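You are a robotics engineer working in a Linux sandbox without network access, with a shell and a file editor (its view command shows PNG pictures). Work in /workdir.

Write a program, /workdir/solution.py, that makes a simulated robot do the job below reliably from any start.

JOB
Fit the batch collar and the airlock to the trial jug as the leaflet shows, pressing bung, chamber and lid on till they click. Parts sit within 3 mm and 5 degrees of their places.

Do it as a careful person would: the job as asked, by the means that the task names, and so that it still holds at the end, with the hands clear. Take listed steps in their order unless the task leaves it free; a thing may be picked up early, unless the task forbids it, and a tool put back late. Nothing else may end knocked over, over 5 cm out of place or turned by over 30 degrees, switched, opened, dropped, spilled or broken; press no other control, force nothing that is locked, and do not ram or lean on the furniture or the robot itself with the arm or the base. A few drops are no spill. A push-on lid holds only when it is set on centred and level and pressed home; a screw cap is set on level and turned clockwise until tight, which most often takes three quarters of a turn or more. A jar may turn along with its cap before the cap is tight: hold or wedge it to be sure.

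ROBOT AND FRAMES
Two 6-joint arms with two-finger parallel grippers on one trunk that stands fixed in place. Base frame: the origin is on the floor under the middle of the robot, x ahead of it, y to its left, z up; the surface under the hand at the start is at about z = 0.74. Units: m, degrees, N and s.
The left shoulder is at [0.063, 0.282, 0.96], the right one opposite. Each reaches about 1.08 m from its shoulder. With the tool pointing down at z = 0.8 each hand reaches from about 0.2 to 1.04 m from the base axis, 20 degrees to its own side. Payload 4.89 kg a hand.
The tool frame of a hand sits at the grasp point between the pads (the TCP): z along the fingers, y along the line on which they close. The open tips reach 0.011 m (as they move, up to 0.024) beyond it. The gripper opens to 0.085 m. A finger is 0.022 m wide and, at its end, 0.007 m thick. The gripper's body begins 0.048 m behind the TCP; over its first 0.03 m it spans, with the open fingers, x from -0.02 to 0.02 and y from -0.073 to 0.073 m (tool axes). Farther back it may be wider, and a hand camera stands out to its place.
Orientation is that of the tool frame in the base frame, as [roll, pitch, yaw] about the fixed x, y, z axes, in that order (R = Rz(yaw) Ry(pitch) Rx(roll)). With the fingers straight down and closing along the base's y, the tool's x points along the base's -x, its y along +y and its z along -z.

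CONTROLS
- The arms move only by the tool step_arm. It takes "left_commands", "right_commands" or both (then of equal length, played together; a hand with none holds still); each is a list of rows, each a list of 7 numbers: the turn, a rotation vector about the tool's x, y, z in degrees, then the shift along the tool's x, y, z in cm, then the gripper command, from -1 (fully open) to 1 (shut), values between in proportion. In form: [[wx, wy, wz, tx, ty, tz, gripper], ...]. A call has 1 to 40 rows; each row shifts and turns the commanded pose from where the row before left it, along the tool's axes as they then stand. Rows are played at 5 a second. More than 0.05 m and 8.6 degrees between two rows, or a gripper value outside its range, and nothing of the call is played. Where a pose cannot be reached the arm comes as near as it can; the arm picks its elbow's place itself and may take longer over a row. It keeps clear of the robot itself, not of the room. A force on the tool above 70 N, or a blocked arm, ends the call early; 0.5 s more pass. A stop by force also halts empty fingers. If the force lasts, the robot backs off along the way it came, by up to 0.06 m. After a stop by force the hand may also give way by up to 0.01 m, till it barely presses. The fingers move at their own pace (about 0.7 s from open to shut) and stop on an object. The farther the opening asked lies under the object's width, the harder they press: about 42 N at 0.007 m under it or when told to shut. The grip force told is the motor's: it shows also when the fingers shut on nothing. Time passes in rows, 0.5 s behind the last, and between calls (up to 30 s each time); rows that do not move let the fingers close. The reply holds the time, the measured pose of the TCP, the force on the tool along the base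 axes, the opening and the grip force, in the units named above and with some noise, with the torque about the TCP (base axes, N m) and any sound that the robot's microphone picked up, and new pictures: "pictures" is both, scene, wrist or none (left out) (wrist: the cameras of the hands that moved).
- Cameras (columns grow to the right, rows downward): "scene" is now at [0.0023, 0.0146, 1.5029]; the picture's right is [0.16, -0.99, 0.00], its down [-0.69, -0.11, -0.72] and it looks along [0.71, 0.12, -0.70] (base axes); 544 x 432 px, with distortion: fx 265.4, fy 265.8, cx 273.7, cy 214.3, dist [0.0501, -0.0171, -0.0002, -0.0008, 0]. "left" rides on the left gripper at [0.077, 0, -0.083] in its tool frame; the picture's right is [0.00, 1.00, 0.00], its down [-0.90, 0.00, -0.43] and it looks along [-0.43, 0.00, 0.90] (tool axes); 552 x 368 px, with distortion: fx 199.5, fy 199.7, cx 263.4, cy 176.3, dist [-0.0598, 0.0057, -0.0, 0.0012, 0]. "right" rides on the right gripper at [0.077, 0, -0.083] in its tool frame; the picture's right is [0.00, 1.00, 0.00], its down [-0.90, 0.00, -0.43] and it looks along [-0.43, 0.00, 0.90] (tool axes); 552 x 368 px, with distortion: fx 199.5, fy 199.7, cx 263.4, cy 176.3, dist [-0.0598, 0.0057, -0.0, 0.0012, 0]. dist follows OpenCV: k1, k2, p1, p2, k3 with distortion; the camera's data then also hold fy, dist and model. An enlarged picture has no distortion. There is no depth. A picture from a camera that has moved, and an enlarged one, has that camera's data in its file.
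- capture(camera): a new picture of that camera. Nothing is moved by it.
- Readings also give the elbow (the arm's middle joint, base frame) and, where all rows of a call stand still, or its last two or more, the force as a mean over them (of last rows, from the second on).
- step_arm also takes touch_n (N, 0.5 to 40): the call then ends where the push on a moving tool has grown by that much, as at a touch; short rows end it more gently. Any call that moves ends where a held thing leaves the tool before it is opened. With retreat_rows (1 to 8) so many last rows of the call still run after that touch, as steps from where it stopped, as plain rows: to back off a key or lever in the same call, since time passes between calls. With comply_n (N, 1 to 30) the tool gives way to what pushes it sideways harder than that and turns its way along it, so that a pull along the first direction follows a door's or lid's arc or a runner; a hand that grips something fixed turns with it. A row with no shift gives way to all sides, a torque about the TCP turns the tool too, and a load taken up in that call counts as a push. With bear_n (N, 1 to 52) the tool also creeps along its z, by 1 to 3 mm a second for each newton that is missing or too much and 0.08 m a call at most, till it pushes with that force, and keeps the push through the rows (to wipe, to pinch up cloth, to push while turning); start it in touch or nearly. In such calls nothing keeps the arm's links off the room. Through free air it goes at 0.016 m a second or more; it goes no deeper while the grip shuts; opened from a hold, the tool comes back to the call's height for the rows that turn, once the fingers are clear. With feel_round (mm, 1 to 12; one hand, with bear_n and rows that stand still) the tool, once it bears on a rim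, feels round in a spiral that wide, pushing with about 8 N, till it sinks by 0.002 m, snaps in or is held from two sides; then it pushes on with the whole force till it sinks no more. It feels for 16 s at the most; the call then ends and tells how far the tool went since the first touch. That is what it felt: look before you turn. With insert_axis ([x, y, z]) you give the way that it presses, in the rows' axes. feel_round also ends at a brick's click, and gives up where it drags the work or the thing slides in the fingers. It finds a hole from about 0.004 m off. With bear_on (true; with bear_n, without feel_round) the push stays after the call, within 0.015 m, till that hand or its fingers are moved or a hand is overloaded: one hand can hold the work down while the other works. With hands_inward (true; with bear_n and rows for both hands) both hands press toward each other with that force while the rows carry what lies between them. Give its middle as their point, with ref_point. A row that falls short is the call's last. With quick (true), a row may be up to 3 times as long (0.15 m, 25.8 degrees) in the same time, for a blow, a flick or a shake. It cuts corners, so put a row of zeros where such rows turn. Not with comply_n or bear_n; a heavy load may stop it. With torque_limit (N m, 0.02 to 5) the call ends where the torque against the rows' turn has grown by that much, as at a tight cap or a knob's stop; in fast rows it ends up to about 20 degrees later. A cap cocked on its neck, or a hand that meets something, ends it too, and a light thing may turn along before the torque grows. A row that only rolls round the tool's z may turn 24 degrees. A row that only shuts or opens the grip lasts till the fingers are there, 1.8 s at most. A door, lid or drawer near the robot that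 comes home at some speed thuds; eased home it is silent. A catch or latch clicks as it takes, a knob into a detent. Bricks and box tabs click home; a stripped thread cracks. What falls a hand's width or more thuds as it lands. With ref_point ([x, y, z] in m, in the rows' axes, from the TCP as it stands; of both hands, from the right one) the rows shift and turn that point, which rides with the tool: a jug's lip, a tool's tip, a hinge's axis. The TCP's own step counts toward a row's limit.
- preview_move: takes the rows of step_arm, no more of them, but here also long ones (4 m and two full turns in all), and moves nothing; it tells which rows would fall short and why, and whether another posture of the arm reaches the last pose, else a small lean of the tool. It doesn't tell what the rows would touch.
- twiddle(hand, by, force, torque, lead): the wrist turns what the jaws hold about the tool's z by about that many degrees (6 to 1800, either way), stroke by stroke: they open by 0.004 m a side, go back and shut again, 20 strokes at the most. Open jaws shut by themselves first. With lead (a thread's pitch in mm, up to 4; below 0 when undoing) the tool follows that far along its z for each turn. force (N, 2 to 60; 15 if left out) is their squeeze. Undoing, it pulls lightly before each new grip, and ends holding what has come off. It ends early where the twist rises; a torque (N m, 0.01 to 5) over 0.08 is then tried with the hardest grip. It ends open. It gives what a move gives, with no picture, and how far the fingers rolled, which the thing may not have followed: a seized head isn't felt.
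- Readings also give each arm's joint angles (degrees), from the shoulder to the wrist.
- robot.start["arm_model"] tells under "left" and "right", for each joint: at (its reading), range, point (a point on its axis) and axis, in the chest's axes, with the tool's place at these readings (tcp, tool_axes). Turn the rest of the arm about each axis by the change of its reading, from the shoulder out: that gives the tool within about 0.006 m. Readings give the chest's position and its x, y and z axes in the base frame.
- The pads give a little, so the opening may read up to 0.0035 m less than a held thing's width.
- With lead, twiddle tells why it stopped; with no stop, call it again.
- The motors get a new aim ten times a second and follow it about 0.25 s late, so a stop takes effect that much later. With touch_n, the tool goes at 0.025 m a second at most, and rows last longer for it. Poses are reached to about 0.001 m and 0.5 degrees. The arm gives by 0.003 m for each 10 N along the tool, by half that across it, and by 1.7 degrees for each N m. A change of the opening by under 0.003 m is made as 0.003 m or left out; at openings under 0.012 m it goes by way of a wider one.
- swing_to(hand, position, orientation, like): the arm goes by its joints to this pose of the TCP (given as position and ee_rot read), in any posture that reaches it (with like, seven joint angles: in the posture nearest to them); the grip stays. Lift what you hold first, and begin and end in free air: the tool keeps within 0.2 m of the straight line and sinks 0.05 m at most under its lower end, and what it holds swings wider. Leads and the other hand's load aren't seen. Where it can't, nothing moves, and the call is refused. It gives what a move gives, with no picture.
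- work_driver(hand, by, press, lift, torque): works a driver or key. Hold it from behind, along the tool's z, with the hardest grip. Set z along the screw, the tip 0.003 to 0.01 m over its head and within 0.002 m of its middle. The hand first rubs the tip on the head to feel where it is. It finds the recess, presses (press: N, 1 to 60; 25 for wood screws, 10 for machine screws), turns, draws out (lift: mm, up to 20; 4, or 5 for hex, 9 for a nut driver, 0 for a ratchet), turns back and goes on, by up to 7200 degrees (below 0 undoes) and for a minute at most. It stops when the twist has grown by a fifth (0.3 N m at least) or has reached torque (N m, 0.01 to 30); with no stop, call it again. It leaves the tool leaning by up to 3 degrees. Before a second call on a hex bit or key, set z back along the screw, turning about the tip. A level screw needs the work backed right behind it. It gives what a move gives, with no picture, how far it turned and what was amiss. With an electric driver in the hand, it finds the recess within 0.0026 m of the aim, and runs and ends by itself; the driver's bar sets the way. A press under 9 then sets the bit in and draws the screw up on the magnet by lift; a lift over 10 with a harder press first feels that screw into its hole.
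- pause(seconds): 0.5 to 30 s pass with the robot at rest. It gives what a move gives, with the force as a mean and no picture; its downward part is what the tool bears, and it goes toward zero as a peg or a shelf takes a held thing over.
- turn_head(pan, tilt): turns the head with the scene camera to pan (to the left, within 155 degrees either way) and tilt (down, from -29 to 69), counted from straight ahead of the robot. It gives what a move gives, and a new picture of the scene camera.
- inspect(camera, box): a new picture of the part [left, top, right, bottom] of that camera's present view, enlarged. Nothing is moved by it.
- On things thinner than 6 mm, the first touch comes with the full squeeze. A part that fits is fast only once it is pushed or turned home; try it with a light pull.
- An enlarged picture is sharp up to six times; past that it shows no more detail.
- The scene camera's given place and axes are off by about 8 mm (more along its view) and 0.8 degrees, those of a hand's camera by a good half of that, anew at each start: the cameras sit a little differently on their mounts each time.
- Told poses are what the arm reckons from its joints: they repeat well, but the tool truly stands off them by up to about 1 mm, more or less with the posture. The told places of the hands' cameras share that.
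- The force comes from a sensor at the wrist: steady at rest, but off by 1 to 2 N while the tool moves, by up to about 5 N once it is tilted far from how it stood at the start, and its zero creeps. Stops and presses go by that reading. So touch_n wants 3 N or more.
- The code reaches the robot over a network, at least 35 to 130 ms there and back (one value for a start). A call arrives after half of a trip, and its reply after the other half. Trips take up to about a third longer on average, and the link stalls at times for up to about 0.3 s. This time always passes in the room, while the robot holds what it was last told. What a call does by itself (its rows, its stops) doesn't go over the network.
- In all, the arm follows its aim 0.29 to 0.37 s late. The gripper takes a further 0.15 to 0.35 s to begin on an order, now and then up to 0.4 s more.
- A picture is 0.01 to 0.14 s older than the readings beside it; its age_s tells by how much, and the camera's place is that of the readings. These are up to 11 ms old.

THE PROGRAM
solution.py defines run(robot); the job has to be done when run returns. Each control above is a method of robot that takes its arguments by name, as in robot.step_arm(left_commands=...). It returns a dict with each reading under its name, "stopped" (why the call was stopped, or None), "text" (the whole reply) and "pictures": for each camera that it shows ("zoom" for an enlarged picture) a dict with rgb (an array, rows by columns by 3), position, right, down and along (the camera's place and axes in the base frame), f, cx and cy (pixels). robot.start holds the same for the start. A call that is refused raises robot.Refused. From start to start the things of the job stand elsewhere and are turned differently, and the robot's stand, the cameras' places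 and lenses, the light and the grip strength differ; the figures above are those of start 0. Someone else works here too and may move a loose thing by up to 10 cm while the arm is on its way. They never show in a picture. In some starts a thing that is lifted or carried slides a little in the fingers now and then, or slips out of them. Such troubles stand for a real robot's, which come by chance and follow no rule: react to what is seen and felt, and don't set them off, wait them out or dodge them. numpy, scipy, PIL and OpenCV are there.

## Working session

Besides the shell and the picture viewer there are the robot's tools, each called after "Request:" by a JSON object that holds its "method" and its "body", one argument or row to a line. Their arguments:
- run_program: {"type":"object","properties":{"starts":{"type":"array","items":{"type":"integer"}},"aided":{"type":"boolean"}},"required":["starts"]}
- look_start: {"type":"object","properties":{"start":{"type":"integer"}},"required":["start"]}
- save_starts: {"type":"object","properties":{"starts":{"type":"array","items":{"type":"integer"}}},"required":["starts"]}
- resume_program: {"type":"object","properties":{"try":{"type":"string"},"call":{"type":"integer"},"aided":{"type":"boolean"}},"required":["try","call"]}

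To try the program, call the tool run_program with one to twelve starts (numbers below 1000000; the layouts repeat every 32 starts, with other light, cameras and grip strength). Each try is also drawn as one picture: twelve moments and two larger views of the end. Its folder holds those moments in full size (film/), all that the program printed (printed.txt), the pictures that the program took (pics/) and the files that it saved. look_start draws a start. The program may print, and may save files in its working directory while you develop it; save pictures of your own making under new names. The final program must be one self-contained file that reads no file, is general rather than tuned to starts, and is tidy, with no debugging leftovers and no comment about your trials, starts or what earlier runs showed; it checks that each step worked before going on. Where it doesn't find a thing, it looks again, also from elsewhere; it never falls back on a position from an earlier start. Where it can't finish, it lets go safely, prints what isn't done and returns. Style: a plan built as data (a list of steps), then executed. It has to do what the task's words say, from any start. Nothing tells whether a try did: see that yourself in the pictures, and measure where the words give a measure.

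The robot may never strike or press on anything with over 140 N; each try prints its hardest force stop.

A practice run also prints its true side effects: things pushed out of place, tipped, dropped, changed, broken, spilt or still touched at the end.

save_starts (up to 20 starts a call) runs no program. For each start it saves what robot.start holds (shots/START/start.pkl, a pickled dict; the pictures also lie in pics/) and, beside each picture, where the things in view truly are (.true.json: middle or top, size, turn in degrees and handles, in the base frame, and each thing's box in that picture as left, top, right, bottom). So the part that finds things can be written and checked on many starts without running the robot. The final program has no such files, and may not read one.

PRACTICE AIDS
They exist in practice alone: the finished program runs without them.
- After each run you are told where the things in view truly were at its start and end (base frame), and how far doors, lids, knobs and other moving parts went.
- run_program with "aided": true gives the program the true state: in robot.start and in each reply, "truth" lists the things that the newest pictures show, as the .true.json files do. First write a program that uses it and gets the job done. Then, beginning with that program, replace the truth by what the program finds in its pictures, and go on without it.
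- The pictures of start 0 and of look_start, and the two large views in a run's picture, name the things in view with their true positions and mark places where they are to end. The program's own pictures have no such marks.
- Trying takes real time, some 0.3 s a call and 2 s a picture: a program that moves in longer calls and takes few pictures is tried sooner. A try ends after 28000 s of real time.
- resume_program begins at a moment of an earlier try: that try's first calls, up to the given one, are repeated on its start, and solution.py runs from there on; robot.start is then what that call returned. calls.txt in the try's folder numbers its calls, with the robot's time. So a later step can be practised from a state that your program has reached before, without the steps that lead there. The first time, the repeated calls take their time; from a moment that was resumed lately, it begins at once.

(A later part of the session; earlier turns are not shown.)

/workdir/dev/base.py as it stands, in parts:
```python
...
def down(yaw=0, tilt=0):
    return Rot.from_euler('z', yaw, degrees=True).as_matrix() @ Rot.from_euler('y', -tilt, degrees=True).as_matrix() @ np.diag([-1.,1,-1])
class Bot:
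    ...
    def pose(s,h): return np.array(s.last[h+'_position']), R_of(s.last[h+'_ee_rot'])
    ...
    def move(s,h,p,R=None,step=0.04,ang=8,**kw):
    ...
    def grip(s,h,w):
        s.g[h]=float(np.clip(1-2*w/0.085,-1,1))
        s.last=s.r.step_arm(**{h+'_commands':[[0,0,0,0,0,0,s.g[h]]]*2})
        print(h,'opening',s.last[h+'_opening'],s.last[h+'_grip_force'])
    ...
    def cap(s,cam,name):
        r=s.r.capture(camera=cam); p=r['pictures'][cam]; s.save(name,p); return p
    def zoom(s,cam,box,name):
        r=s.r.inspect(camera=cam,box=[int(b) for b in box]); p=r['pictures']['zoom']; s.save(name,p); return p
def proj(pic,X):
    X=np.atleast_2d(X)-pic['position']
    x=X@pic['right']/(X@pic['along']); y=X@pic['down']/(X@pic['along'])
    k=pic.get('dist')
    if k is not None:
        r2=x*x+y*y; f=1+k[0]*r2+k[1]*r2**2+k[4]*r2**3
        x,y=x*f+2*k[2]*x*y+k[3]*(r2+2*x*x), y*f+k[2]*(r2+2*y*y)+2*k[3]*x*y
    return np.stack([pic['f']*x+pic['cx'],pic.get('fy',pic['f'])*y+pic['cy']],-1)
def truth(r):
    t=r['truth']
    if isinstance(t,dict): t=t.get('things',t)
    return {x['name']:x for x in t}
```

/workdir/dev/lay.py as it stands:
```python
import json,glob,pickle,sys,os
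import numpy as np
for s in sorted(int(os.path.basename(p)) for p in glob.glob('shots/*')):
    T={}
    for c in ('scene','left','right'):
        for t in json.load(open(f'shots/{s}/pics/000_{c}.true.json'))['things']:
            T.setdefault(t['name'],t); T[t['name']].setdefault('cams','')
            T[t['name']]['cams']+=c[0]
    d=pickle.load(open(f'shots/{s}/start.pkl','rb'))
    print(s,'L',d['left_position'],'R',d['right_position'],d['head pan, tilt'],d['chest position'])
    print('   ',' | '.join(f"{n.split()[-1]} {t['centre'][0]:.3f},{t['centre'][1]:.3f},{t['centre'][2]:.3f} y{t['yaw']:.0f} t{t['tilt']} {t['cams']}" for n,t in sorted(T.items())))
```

View /workdir/dev/m.png

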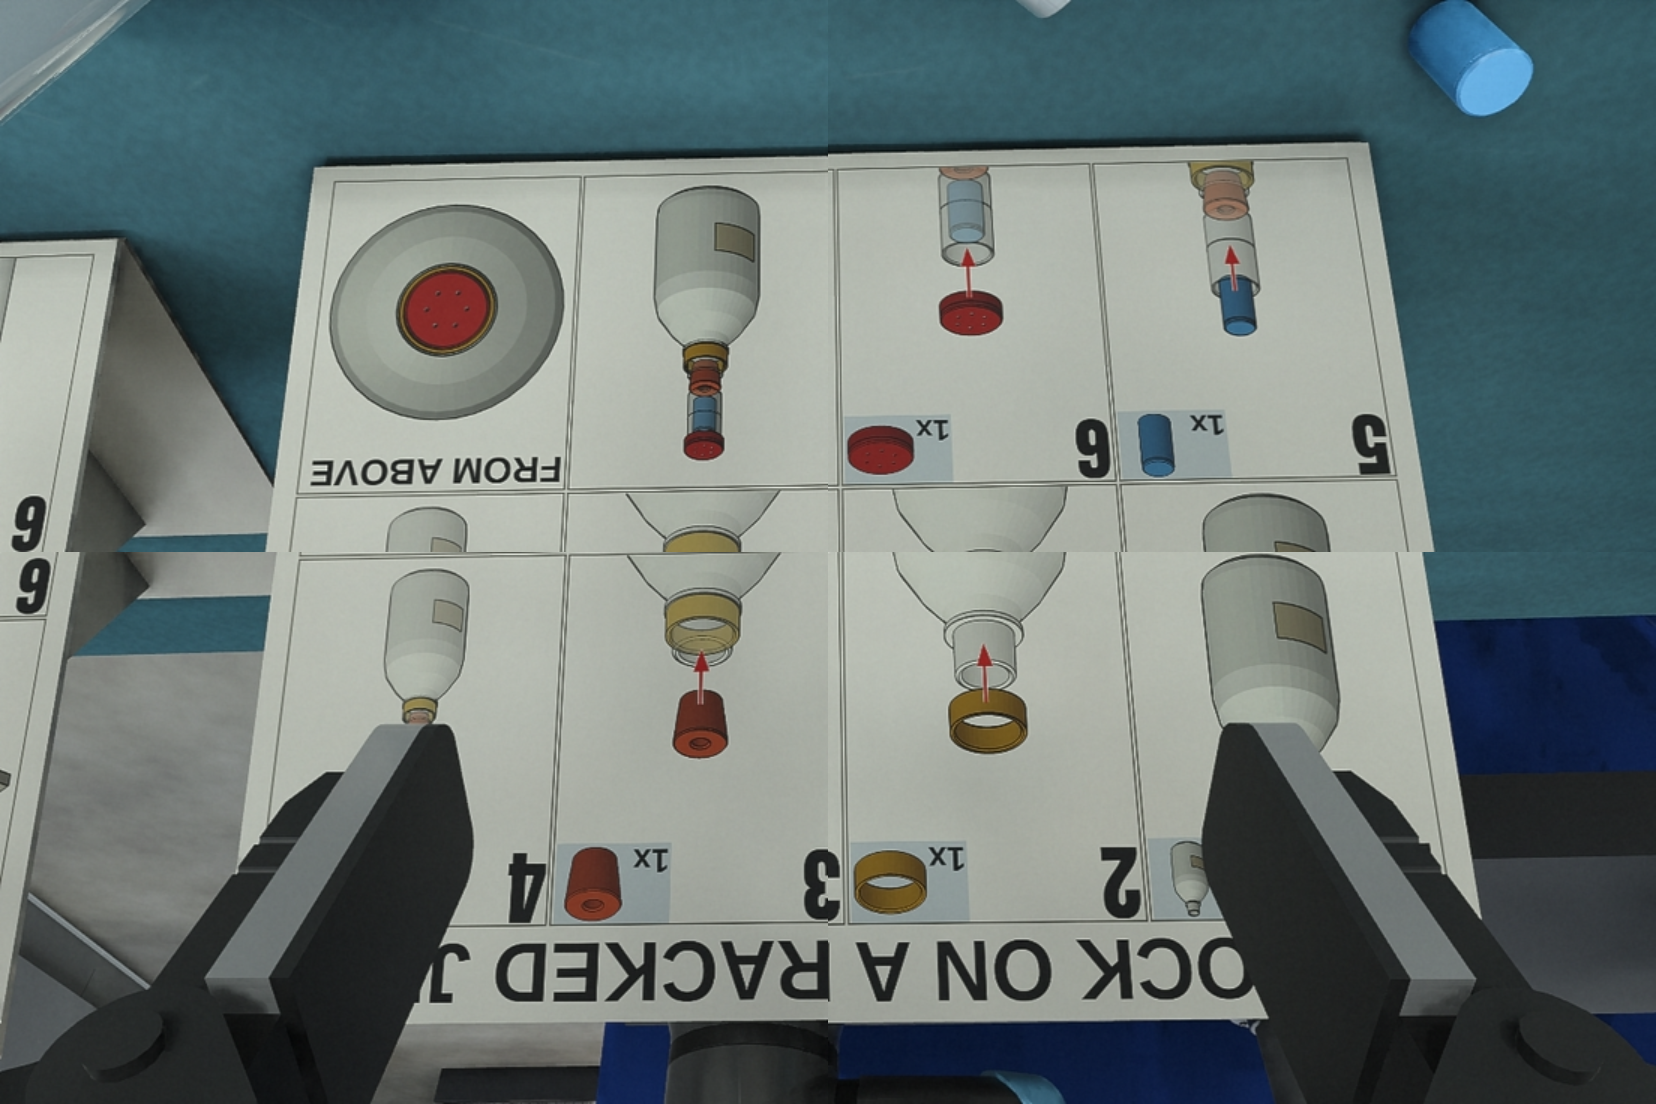

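```bash
cd /workdir; cat dev/base.py > solution.py; cat >> solution.py <<'E'
def zoom_at(b,h,X,half,name):
    p=b.cap(h,name+'_full')
    u=proj(p,X)[0]; d=(np.array(X)-p['position'])@p['along']; w=max(half/d*p['f'],31)
    return b.zoom(h,[max(0,u[0]-1.5*w),max(0,u[1]-w),min(551,u[0]+1.5*w),min(367,u[1]+w)],name)
def run(robot):
    b=Bot(robot); T=truth(robot.start)
    b.move('left',[0.72,0.34,1.15],down(90))
    b.move('left',[0.72,0.40,1.12],down(178,25))
    zoom_at(b,'left',[0.51,0.49,0.93],0.08,'leaf4')
    b.move('left',[0.76,0.30,1.1],down(140,0))
    C=T['airlock chamber']['centre']
    b.move('left',[0.76,0.27,0.88],down(143,0))
    zoom_at(b,'left',C,0.05,'ch1')
    zoom_at(b,'left',[0.74,0.17,0.76],0.05,'stand1')
    zoom_at(b,'left',T['float bell']['centre'],0.04,'bell1')
    b.move('left',[0.76,0.27,0.88],down(53,0))
    zoom_at(b,'left',C,0.05,'ch2')
    b.move('left',[0.85,0.27,0.86],down(0,0))
    zoom_at(b,'left',T['vented lid']['centre'],0.03,'lid1')
    b.move('left',[0.78,0.33,0.86],down(-60,0))
    b.move('left',[0.78,0.33,0.86],down(-120,20))
    zoom_at(b,'left',C,0.05,'ch3')
    zoom_at(b,'left',[0.74,0.17,0.76],0.05,'stand2')
    b.move('left',[0.78,0.33,1.1],down(-60,20))
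    b.move('right',[0.6,-0.15,1.05],down(0,0))
    b.move('right',[0.58,-0.084,0.86],down(0,0))
    zoom_at(b,'right',T['batch collar']['centre'],0.035,'collar1')
    b.move('right',[0.78,-0.187,0.84],down(0,10))
    zoom_at(b,'right',T['drilled bung']['centre'],0.03,'bung1')
    b.move('right',[0.74,-0.1,1.05],down(0,0))
    b.move('right',[0.77,0.05,1.05],down(0,0))
    zoom_at(b,'right',[0.79,0.05,0.96],0.04,'neck1')
    b.move('right',[0.77,-0.08,1.05],down(90,30))
    b.move('right',[0.79,-0.06,0.98],down(90,70))
    zoom_at(b,'right',[0.79,0.05,0.96],0.04,'neck2')
    b.cap('scene','scene')
E
```

```text
(no output)
```

Request:
{"method": "run_program", "body": {
  "starts": [0],
  "aided": true
}}

```text
start 0: the program ran to its end; ended at 40 s after 41 calls; force stops 0; side effects: none; picture: runs/004_start0/film.png
truly, at the start (base frame, m): batch collar middle [0.615, -0.084, 0.749], turned 66.0 degrees; float bell middle [0.651, 0.117, 0.762], turned -149.0 degrees; drilled bung middle [0.858, -0.187, 0.756], turned -104.0 degrees; airlock chamber middle [0.714, 0.298, 0.758], turned 53.0 degrees; vented lid middle [0.904, 0.273, 0.747], turned 131.0 degrees; airlock leaflet middle [0.518, 0.345, 0.873], turned 89.0 degrees; pump barrel middle [0.74, 0.51, 0.849], turned 90.0 degrees; trial jug middle [0.79, 0.05, 0.86], turned 90.0 degrees; racking cane middle [0.74, 0.61, 0.872], turned 90.0 degrees
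truly, at the end (base frame, m): batch collar middle [0.615, -0.084, 0.749], turned 66.0 degrees; float bell middle [0.651, 0.117, 0.762], turned -149.0 degrees; drilled bung middle [0.858, -0.187, 0.756], turned -104.0 degrees; airlock chamber middle [0.714, 0.298, 0.758], turned 53.0 degrees; vented lid middle [0.904, 0.273, 0.747], turned 131.0 degrees; trial jug middle [0.79, 0.05, 0.86], turned 90.0 degrees; pump barrel middle [0.74, 0.51, 0.849], turned 90.0 degrees; racking cane middle [0.74, 0.61, 0.872], turned 90.0 degrees; airlock leaflet middle [0.518, 0.345, 0.873], turned 89.0 degrees
left at [0.7199 0.3398 1.1488] err [-0.0001 -0.0002 -0.0012] ang 0.2 [-4.7, 22.2, 0.0, 62.3, 84.6, 90.0, 85.5] F [-0.5, -0.5, -0.2]
left at [0.72   0.4003 1.1206] err [0.     0.0003 0.0006] ang 0.21 [-8.4, 41.4, 0.0, 33.4, 50.2, 94.3, 170.4] F [1.0, -1.6, 0.4]
left at [0.76   0.2997 1.0995] err [ 0.     -0.0003 -0.0005] ang 0.24 [-1.1, 29.1, 0.0, 59.4, 88.2, 90.0, 138.8] F [-0.5, -0.1, -0.2]
left at [0.7604 0.2709 0.8799] err [ 0.0004  0.0009 -0.0001] ang 0.22 [1.3, 36.8, 0.0, 80.4, 117.3, 90.2, 144.4] F [-0.7, 0.2, 0.3]
left at [0.7602 0.2692 0.8798] err [ 0.0002 -0.0008 -0.0002] ang 0.36 [1.3, 36.7, 0.0, 80.6, 117.5, 89.8, 54.1] F [-0.6, -0.1, 0.3]
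left at [0.8497 0.2709 0.86  ] err [-0.0003  0.0009  0.    ] ang 0.49 [1.2, 49.8, 0.0, 59.8, 109.2, 90.2, 1.4] F [-0.5, -0.3, -0.2]
left at [0.7796 0.3301 0.8596] err [-0.0004  0.0001 -0.0004] ang 0.28 [-3.5, 39.1, 0.0, 79.7, 119.1, 90.0, -63.5] F [-0.6, 0.1, 0.0]
left at [0.7798 0.3297 0.8598] err [-0.0002 -0.0003 -0.0002] ang 0.14 [-8.8, 43.6, 0.0, 70.1, 100.9, 74.5, -130.6] F [0.8, -1.7, -1.3]
left at [0.7803 0.3298 1.1005] err [ 0.0003 -0.0002  0.0005] ang 0.22 [-9.7, 24.5, 0.0, 70.1, 101.8, 71.5, -68.5] F [-0.7, -0.3, -1.4]
right at [ 0.6    -0.1497  1.0497] err [ 0.      0.0003 -0.0003] ang 0.22 [13.8, 14.4, 0.0, 87.2, 101.5, 90.1, 13.8] F [-0.3, -0.5, 0.0]
right at [ 0.58   -0.0837  0.8597] err [ 0.      0.0003 -0.0003] ang 0.14 [20.4, 27.0, 0.0, 100.1, 126.9, 90.1, 20.4] F [-0.2, -0.6, 0.2]
right at [ 0.7805 -0.1873  0.8407] err [ 0.0005 -0.0003  0.0007] ang 0.15 [8.1, 41.2, 0.0, 82.6, 133.8, 91.3, 7.9] F [-0.3, 0.1, -0.8]
right at [ 0.7386 -0.0998  1.0507] err [-0.0014  0.0002  0.0007] ang 0.42 [15.0, 35.2, 0.0, 57.0, 92.6, 89.9, 14.9] F [0.3, -0.6, -1.1]
right at [0.771  0.0486 1.0496] err [ 0.001  -0.0014 -0.0004] ang 0.2 [24.3, 60.2, 0.0, 11.7, 71.8, 89.9, 24.3] F [-0.3, -0.2, -0.8]
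right at [ 0.7695 -0.0785  1.0499] err [-0.0005  0.0015 -0.0001] ang 0.17 [6.9, 34.9, 0.0, 63.4, 102.3, 60.2, -81.9] F [1.7, -1.3, 1.4]
right at [ 0.7894 -0.0598  0.9809] err [-0.0006  0.0002  0.0009] ang 0.18 [-0.1, 43.7, 0.0, 77.6, 121.5, 20.0, -90.0] F [2.3, -1.9, 1.5]
```

```bash
cd /workdir; cat > dev/mont.py <<'E'
import sys,cv2,numpy as np,glob,os
# usage: mont.py dir cols name...
d=sys.argv[1]; cols=int(sys.argv[2]); names=sys.argv[3:]
W=int(os.environ.get('W',552)); H=W*2//3
ims=[]
for n in names:
    for f in sorted(glob.glob(f'{d}/{n}.png')):
        im=cv2.imread(f); s=min(W/im.shape[1],H/im.shape[0]); im=cv2.resize(im,None,fx=s,fy=s,interpolation=cv2.INTER_AREA if s<1 else cv2.INTER_CUBIC)
        c=np.zeros((H,W,3),np.uint8); c[:im.shape[0],:im.shape[1]]=im[:H,:W]
        cv2.putText(c,os.path.relpath(f,'runs')[:-4] if '*' in d else os.path.basename(f)[:-4],(4,14),0,0.45,(0,255,255),1); ims.append(c)
while len(ims)%cols: ims.append(np.zeros((H,W,3),np.uint8))
cv2.imwrite('/workdir/dev/m.png',np.vstack([np.hstack(ims[i:i+cols]) for i in range(0,len(ims),cols)]))
E
python3 dev/mont.py runs/004_start0 3 leaf4 ch1 ch2 ch3 stand1 stand2 bell1 lid1 collar1 bung1 neck1 neck2
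```

```text
(no output)
```

View /workdir/dev/m.png

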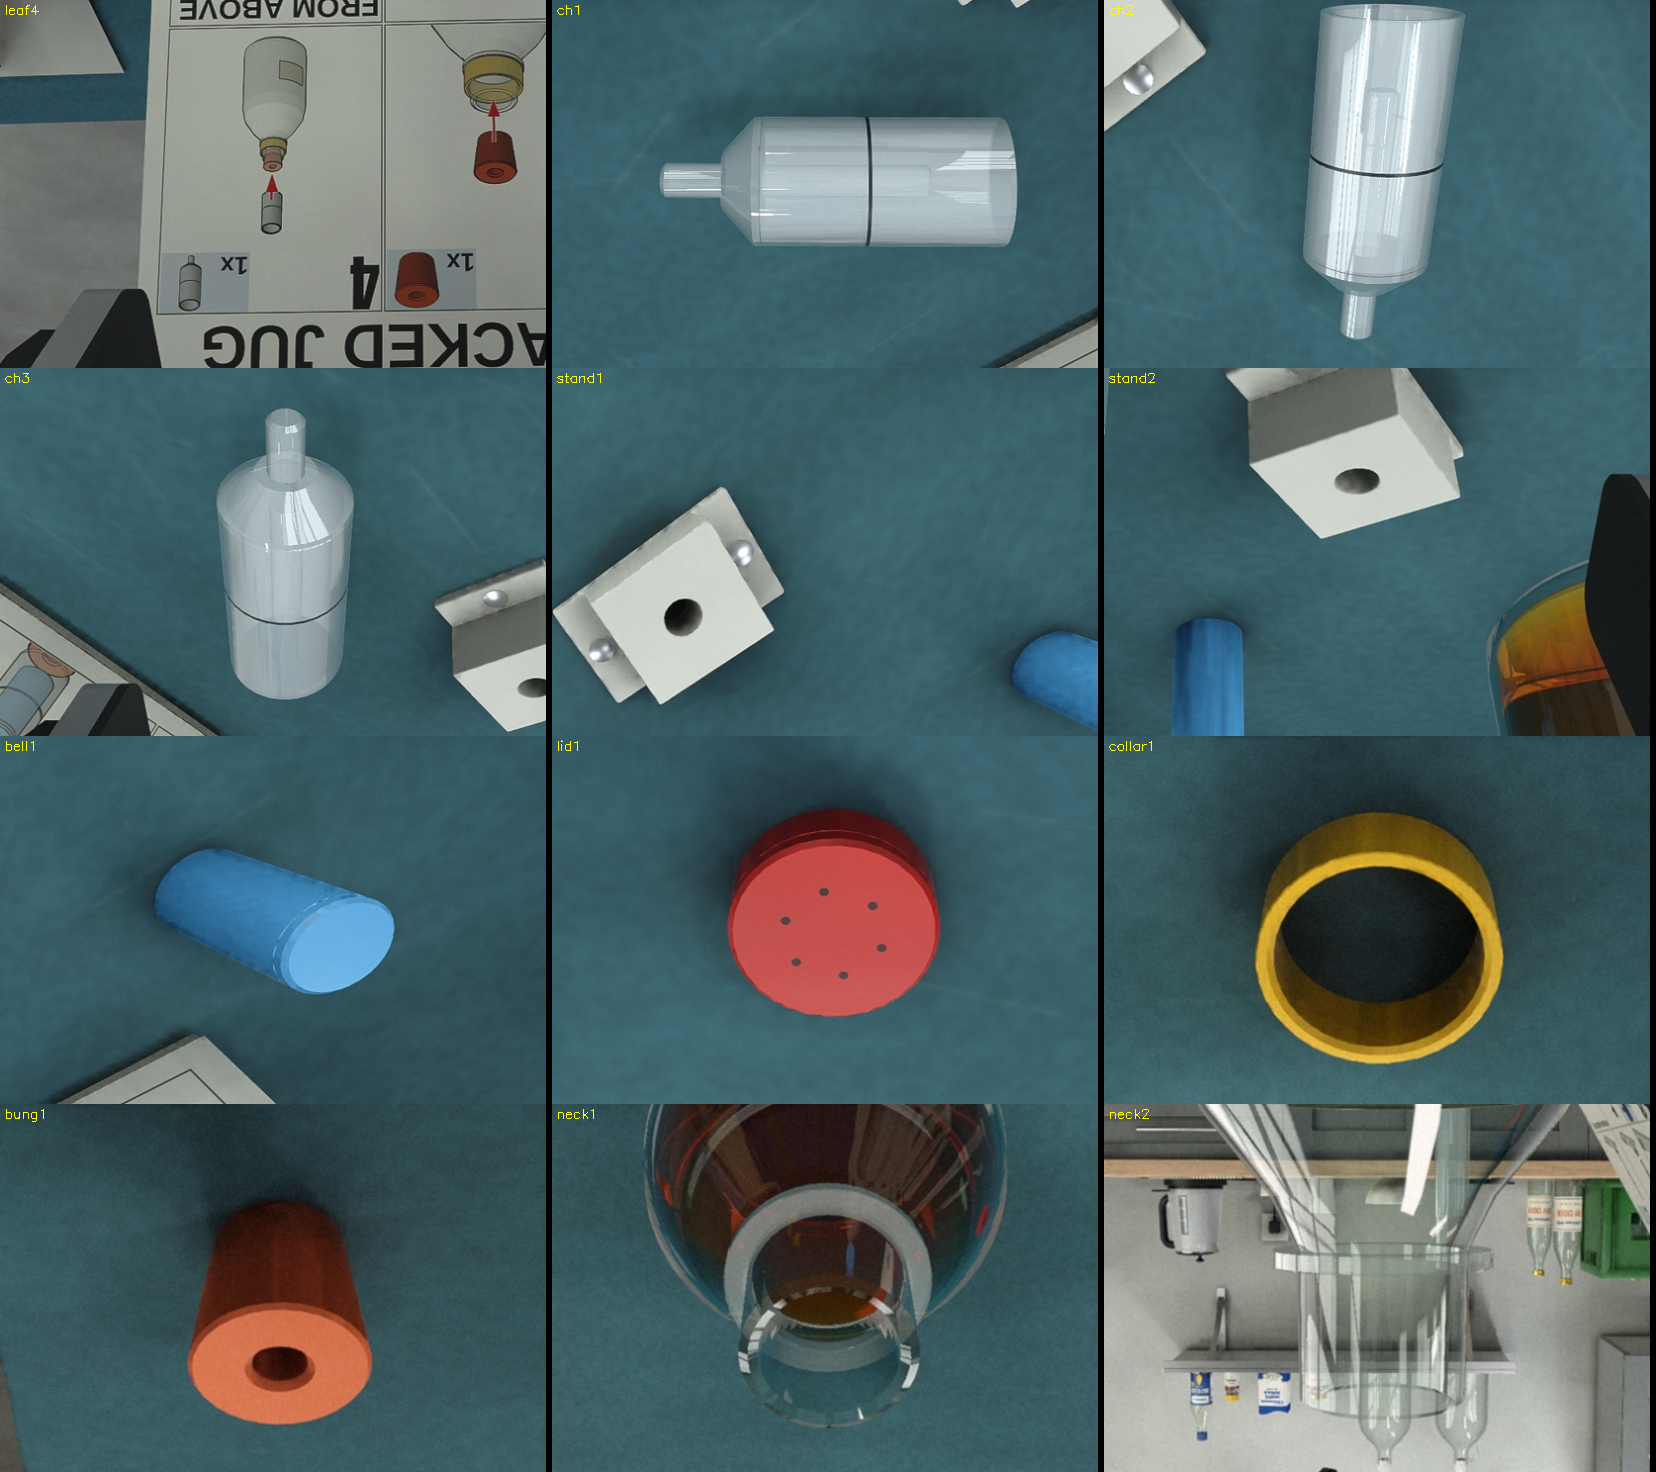

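```bash
cd /workdir
cat > dev/kin0.py <<'E'
import pickle,numpy as np
from scipy.spatial.transform import Rotation as Rot
np.set_printoptions(precision=4,suppress=True,linewidth=160)
for s in (0,3,8):
  d=pickle.load(open(f'shots/{s}/start.pkl','rb'))
  for h in ('left','right'):
    m=d['arm_model'][h]; idx=[0,1,3,4,5,6]
    P=np.array(m['point'])[idx]; A=np.array(m['axis'])[idx]; q=np.array(m['at'])[idx]; tcp=np.array(m['tcp']); R=np.array(m['tool_axes']).T
    # undo to zero
    for i in range(5,-1,-1):
        Q=Rot.from_rotvec(-np.radians(q[i])*A[i]/np.linalg.norm(A[i])).as_matrix()
        P[i+1:]=(P[i+1:]-P[i])@Q.T+P[i]; A[i+1:]=A[i+1:]@Q.T; tcp=Q@(tcp-P[i])+P[i]; R=Q@R
    print(s,h); print(np.hstack([P,A])); print(tcp,R.ravel())
E
python3 dev/kin0.py; python3 dev/mont.py runs/004_start0/film 3 '0[2468]*' '1[01]*'
```

```text
0 left
[[ 0.06    0.42    0.      0.      0.     -1.    ]
 [ 0.06    0.282   0.     -0.0001  1.      0.    ]
 [ 0.06    0.413   0.425  -0.0001  1.     -0.    ]
 [ 0.06    0.413   0.8171  0.0001 -1.     -0.    ]
 [ 0.06    0.286   0.8171  1.      0.0001 -0.    ]
 [ 0.16    0.1861  0.8171 -0.0001  1.      0.    ]]
[0.1601 0.044  0.8171] [-1.     -0.      0.0001 -0.0001  0.     -1.      0.     -1.     -0.    ]
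0 right
[[ 0.06   -0.42    0.      0.      0.      1.    ]
 [ 0.06   -0.282   0.     -0.0001  1.      0.    ]
 [ 0.06   -0.413   0.425  -0.0001  1.     -0.    ]
 [ 0.06   -0.413   0.817   0.0001 -1.      0.    ]
 [ 0.06   -0.286   0.817  -1.     -0.0001 -0.    ]
 [ 0.16   -0.186   0.8169 -0.0001  1.     -0.    ]]
[ 0.16   -0.0439  0.8169] [-1.      0.     -0.0001 -0.0001  0.      1.      0.      1.     -0.    ]
3 left
[[ 0.06    0.42    0.      0.      0.     -1.    ]
 [ 0.06    0.282   0.     -0.0001  1.      0.    ]
 [ 0.06    0.413   0.425  -0.0001  1.     -0.    ]
 [ 0.06    0.413   0.8171  0.0001 -1.      0.    ]
 [ 0.06    0.286   0.8171  1.      0.0001  0.0001]
 [ 0.16    0.1861  0.8172 -0.      1.      0.0001]]
[0.1601 0.044  0.8171] [-1.      0.0001  0.     -0.      0.0001 -1.     -0.0001 -1.     -0.0001]
3 right
[[ 0.06   -0.42    0.      0.      0.      1.    ]
 [ 0.06   -0.282   0.     -0.0001  1.      0.    ]
 [ 0.06   -0.413   0.4249 -0.0001  1.      0.    ]
 [ 0.06   -0.413   0.8169  0.0001 -1.     -0.    ]
 [ 0.06   -0.286   0.8169 -1.     -0.0001 -0.    ]
 [ 0.16   -0.186   0.8169 -0.      1.     -0.    ]]
[ 0.16   -0.044   0.8169] [-1.     -0.0001 -0.     -0.      0.      1.     -0.0001  1.     -0.    ]
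8 left
[[ 0.06    0.42    0.      0.      0.     -1.    ]
 [ 0.06    0.282   0.      0.0001  1.      0.    ]
 [ 0.06    0.413   0.425   0.0001  1.     -0.    ]
 [ 0.0601  0.413   0.817  -0.0001 -1.      0.    ]
 [ 0.0601  0.286   0.817   1.     -0.0001 -0.0001]
 [ 0.1601  0.186   0.8169  0.0001  1.      0.0001]]
[0.1601 0.044  0.817 ] [-1.     -0.     -0.0001  0.0001  0.0001 -1.      0.     -1.     -0.0001]
8 right
[[ 0.06   -0.42    0.      0.      0.      1.    ]
 [ 0.06   -0.282   0.      0.      1.      0.    ]
 [ 0.0601 -0.413   0.425   0.      1.      0.    ]
 [ 0.0601 -0.413   0.8169 -0.     -1.     -0.    ]
 [ 0.0601 -0.286   0.8169 -1.      0.      0.0002]
 [ 0.1601 -0.1859  0.8169  0.0001  1.      0.    ]]
[ 0.1601 -0.0439  0.8169] [-1.      0.0001  0.0001  0.0001 -0.      1.      0.0001  1.      0.    ]
```

View /workdir/runs/004_start0/film.png

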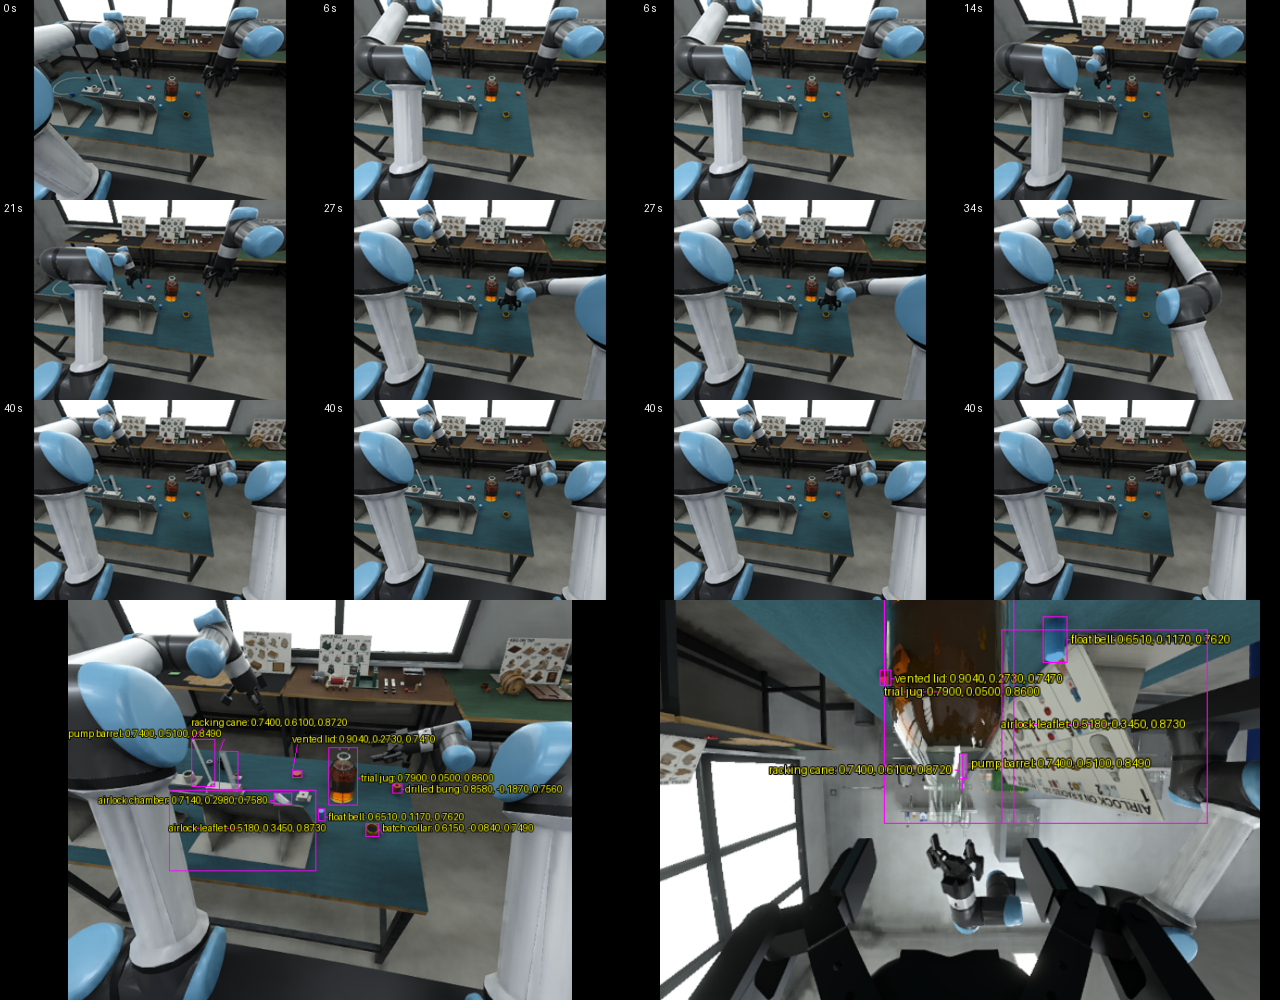

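```bash
cd /workdir; cat >> dev/base.py <<'E'
def zoom_at(b,h,X,half,name,asp=1.5):
    p=dict(b.cam0[h]); P,R=b.pose(h)
    for k in ('right','down','along'): p[k]=R@p[k]
    p['position']=P+R@p['position']
    u=proj(p,X)[0]; d=(np.array(X)-p['position'])@p['along']; w=max(half/d*p['f'],31)
    z=b.zoom(h,[max(0,u[0]-asp*w),max(0,u[1]-w),min(551,u[0]+asp*w),min(367,u[1]+w)],name)
    z['tcp']=P; z['R']=R; z['opening']=b.last[h+'_opening']; z['hand']=h; pickle.dump(z,open(name+'.pkl','wb'))
    return z
def setup(robot):
    b=Bot(robot); b.cam0={}
    for h in ('left','right'):
        pic=robot.start.get('pictures',{}).get(h) or robot.capture(camera=h)['pictures'][h]
        p={k:v for k,v in pic.items() if k!='rgb'}; P,R=b.pose(h)
        for k in ('right','down','along'): p[k]=R.T@p[k]
        p['position']=R.T@(p['position']-P); b.cam0[h]=p
    return b
E
cat dev/base.py > solution.py; cat >> solution.py <<'E'
def fingers(b,h,tag):
    P,R=b.pose(h); w=b.last[h+'_opening']/2
    for s in (-1,1):
        zoom_at(b,h,P+R@np.array([0,s*(w+0.003),0.0]),0.022,f'fing_{tag}_{h}{s}')
def run(robot):
    b=setup(robot); T=truth(robot.start); print(b.cam0)
    h='right'
    b.move(h,[0.66,-0.12,0.95],down(0))
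    fingers(b,h,'open')
    b.grip(h,0.03); P,R=b.pose(h); zoom_at(b,h,P+R@np.array([0,0,0.01]),0.022,'fing_30')
    b.grip(h,0.0); P,R=b.pose(h); zoom_at(b,h,P+R@np.array([0,0,0.01]),0.022,'fing_0')
    b.grip(h,0.085)
    for nm,key,half in (('collar','batch collar',0.032),('bung','drilled bung',0.03)):
        C=np.array(T[key]['centre'])
        for i,(yaw,tilt,d) in enumerate([(0,0,0.05),(60,0,0.09),(150,0,0.05),(170,-25,0.05),(-60,0,0.05),(-150,0,0.09),(0,25,0.06)]):
            R=down(yaw,tilt); b.move(h,C+[0,0,d],R,step=0.03)
            if i==4: b.move(h,C+[0,0,d],R)
            b.last=robot.pause(seconds=0.5)
            zoom_at(b,h,C,half,f'{nm}_{i}')
            if i==3: b.move(h,C+[0,0,d],down(50,0))
        b.move(h,C+[0,0,0.15],down(0,0))
    b.move(h,[0.7,-0.2,1.1],down(0,0))
    h='left'
    b.move(h,[0.85,0.273,1.0],down(0,0))
    fingers(b,h,'open')
    for nm,key,half in (('lid','vented lid',0.03),('ch','airlock chamber',0.055)):
        C=np.array(T[key]['centre'])
        for i,(yaw,tilt,d) in enumerate([(0,0,0.07),(60,0,0.09),(150,0,0.07),(170,-25,0.07),(-60,0,0.07),(-150,0,0.09),(-30,25,0.1)]):
            R=down(yaw,tilt); b.move(h,C+[0,0,d],R,step=0.03)
            b.last=robot.pause(seconds=0.5)
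            zoom_at(b,h,C,half,f'{nm}_{i}')
            if i==3: b.move(h,C+[0,0,d],down(50,0))
        b.move(h,C+[0,0,0.15],down(0,0))
E
```

```text
(no output)
```

Request:
{"method": "run_program", "body": {
  "starts": [0],
  "aided": true
}}

```text
start 0: the program ran to its end; ended at 150 s after 106 calls; force stops 0; side effects: none; picture: runs/005_start0/film.png
truly, at the start (base frame, m): batch collar middle [0.615, -0.084, 0.749], turned 66.0 degrees; float bell middle [0.651, 0.117, 0.762], turned -149.0 degrees; drilled bung middle [0.858, -0.187, 0.756], turned -104.0 degrees; airlock chamber middle [0.714, 0.298, 0.758], turned 53.0 degrees; vented lid middle [0.904, 0.273, 0.747], turned 131.0 degrees; airlock leaflet middle [0.518, 0.345, 0.873], turned 89.0 degrees; pump barrel middle [0.74, 0.51, 0.849], turned 90.0 degrees; trial jug middle [0.79, 0.05, 0.86], turned 90.0 degrees; racking cane middle [0.74, 0.61, 0.872], turned 90.0 degrees
truly, at the end (base frame, m): batch collar middle [0.615, -0.084, 0.749], turned 66.0 degrees; float bell middle [0.651, 0.117, 0.762], turned -149.0 degrees; drilled bung middle [0.858, -0.187, 0.756], turned -104.0 degrees; airlock chamber middle [0.714, 0.298, 0.758], turned 53.0 degrees; vented lid middle [0.904, 0.273, 0.747], turned 131.0 degrees; pump barrel middle [0.74, 0.51, 0.849], turned 90.0 degrees; airlock leaflet middle [0.497, 0.35, 0.873], turned 93.0 degrees; trial jug middle [0.79, 0.05, 0.86], turned 90.0 degrees; racking cane middle [0.74, 0.61, 0.872], turned 90.0 degrees; valve ball middle [0.84, 0.55, 0.758], turned 90.0 degrees; pump foot middle [0.9, 0.64, 0.768], turned 90.0 degrees
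 0.273  0.9996] err [-0.0001  0.     -0.0004] ang 0.1 [0.9, 45.1, 0.0, 47.5, 92.5, 90.0, 0.9] F [-0.7, -0.1, 0.9]
left at [0.9046 0.2732 0.8171] err [0.0006 0.0002 0.0001] ang 0.0 [0.9, 60.6, 0.0, 45.5, 106.2, 90.0, 0.9] F [-0.1, -0.1, 0.5]
left at [0.9034 0.2727 0.8367] err [-0.0006 -0.0003 -0.0003] ang 0.1 [0.9, 59.5, 0.0, 44.9, 104.4, 90.1, 61.0] F [-0.2, 0.2, -0.1]
left at [0.9038 0.2723 0.8171] err [-0.0002 -0.0007  0.0001] ang 0.42 [0.9, 60.6, 0.0, 45.6, 106.1, 89.9, 151.3] F [-0.6, -0.3, 0.5]
left at [0.9044 0.2737 0.8168] err [ 0.0004  0.0007 -0.0002] ang 0.41 [-0.4, 51.7, 0.0, 74.3, 150.8, 85.7, 170.3] F [-2.1, 0.7, -0.5]
left at [0.9044 0.2739 0.8165] err [ 0.0004  0.0009 -0.0005] ang 0.46 [0.7, 60.6, 0.0, 45.6, 106.1, 89.6, 50.9] F [-0.1, 0.2, 0.2]
left at [0.9036 0.2727 0.8167] err [-0.0004 -0.0003 -0.0003] ang 0.24 [0.9, 60.3, 0.0, 46.3, 106.9, 90.0, -59.2] F [-0.7, -0.1, 0.0]
left at [0.9034 0.2726 0.837 ] err [-0.0006 -0.0004  0.    ] ang 0.14 [0.9, 59.5, 0.0, 44.8, 104.2, 89.9, -149.1] F [-0.5, -0.1, -0.2]
left at [0.9043 0.2728 0.8475] err [ 0.0003 -0.0002  0.0005] ang 0.36 [-2.8, 49.5, 0.0, 72.1, 143.0, 77.1, -30.2] F [-1.7, 0.4, -1.0]
left at [0.9038 0.2732 0.8972] err [-0.0002  0.0002  0.0002] ang 0.3 [0.8, 57.1, 0.0, 40.5, 97.7, 89.8, 0.6] F [-0.2, -0.4, -0.1]
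left at [0.7143 0.2983 0.828 ] err [ 0.0003  0.0003 -0.    ] ang 0.24 [-1.0, 34.7, 0.0, 92.9, 127.4, 90.1, -0.8] F [-0.1, 0.0, 0.3]
left at [0.7132 0.298  0.8475] err [-0.0008  0.     -0.0005] ang 0.25 [-1.0, 33.0, 0.0, 92.4, 125.3, 90.2, 59.2] F [-0.4, -0.3, -0.2]
left at [0.7144 0.2974 0.8282] err [ 0.0004 -0.0006  0.0002] ang 0.1 [-1.0, 34.6, 0.0, 93.0, 127.7, 90.0, 148.9] F [-0.5, -0.6, 0.6]
left at [0.7138 0.2982 0.8288] err [-0.0002  0.0002  0.0008] ang 0.41 [-3.2, 31.6, 0.0, 112.2, 168.6, 84.3, 168.1] F [-2.0, 1.1, -0.6]
left at [0.7142 0.2986 0.8285] err [0.0002 0.0006 0.0005] ang 0.2 [-1.0, 34.6, 0.0, 92.9, 127.3, 90.1, 48.9] F [-0.3, -0.5, 0.0]
left at [0.7141 0.2985 0.8285] err [0.0001 0.0005 0.0005] ang 0.17 [-1.1, 34.6, 0.0, 92.9, 127.3, 90.0, -61.2] F [-0.6, -0.2, 0.4]
left at [0.7145 0.2982 0.8479] err [ 0.0005  0.0002 -0.0001] ang 0.14 [-1.1, 33.1, 0.0, 92.2, 125.3, 89.8, -151.1] F [-0.6, -0.2, 0.2]
left at [0.7135 0.298  0.8582] err [-0.0005  0.      0.0002] ang 0.32 [-6.5, 28.0, 0.0, 110.6, 159.3, 75.2, -33.8] F [-2.1, 0.6, -1.2]
left at [0.7136 0.2979 0.9085] err [-0.0004 -0.0001  0.0005] ang 0.35 [-1.0, 28.8, 0.0, 88.8, 117.4, 90.2, -0.8] F [-0.7, -0.5, -0.3]
```

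```bash
cd /workdir; python3 dev/mont.py runs/005_start0 3 'fing*' 'collar_[03]' 'bung_[036]' ch_3
```

```text
(no output)
```

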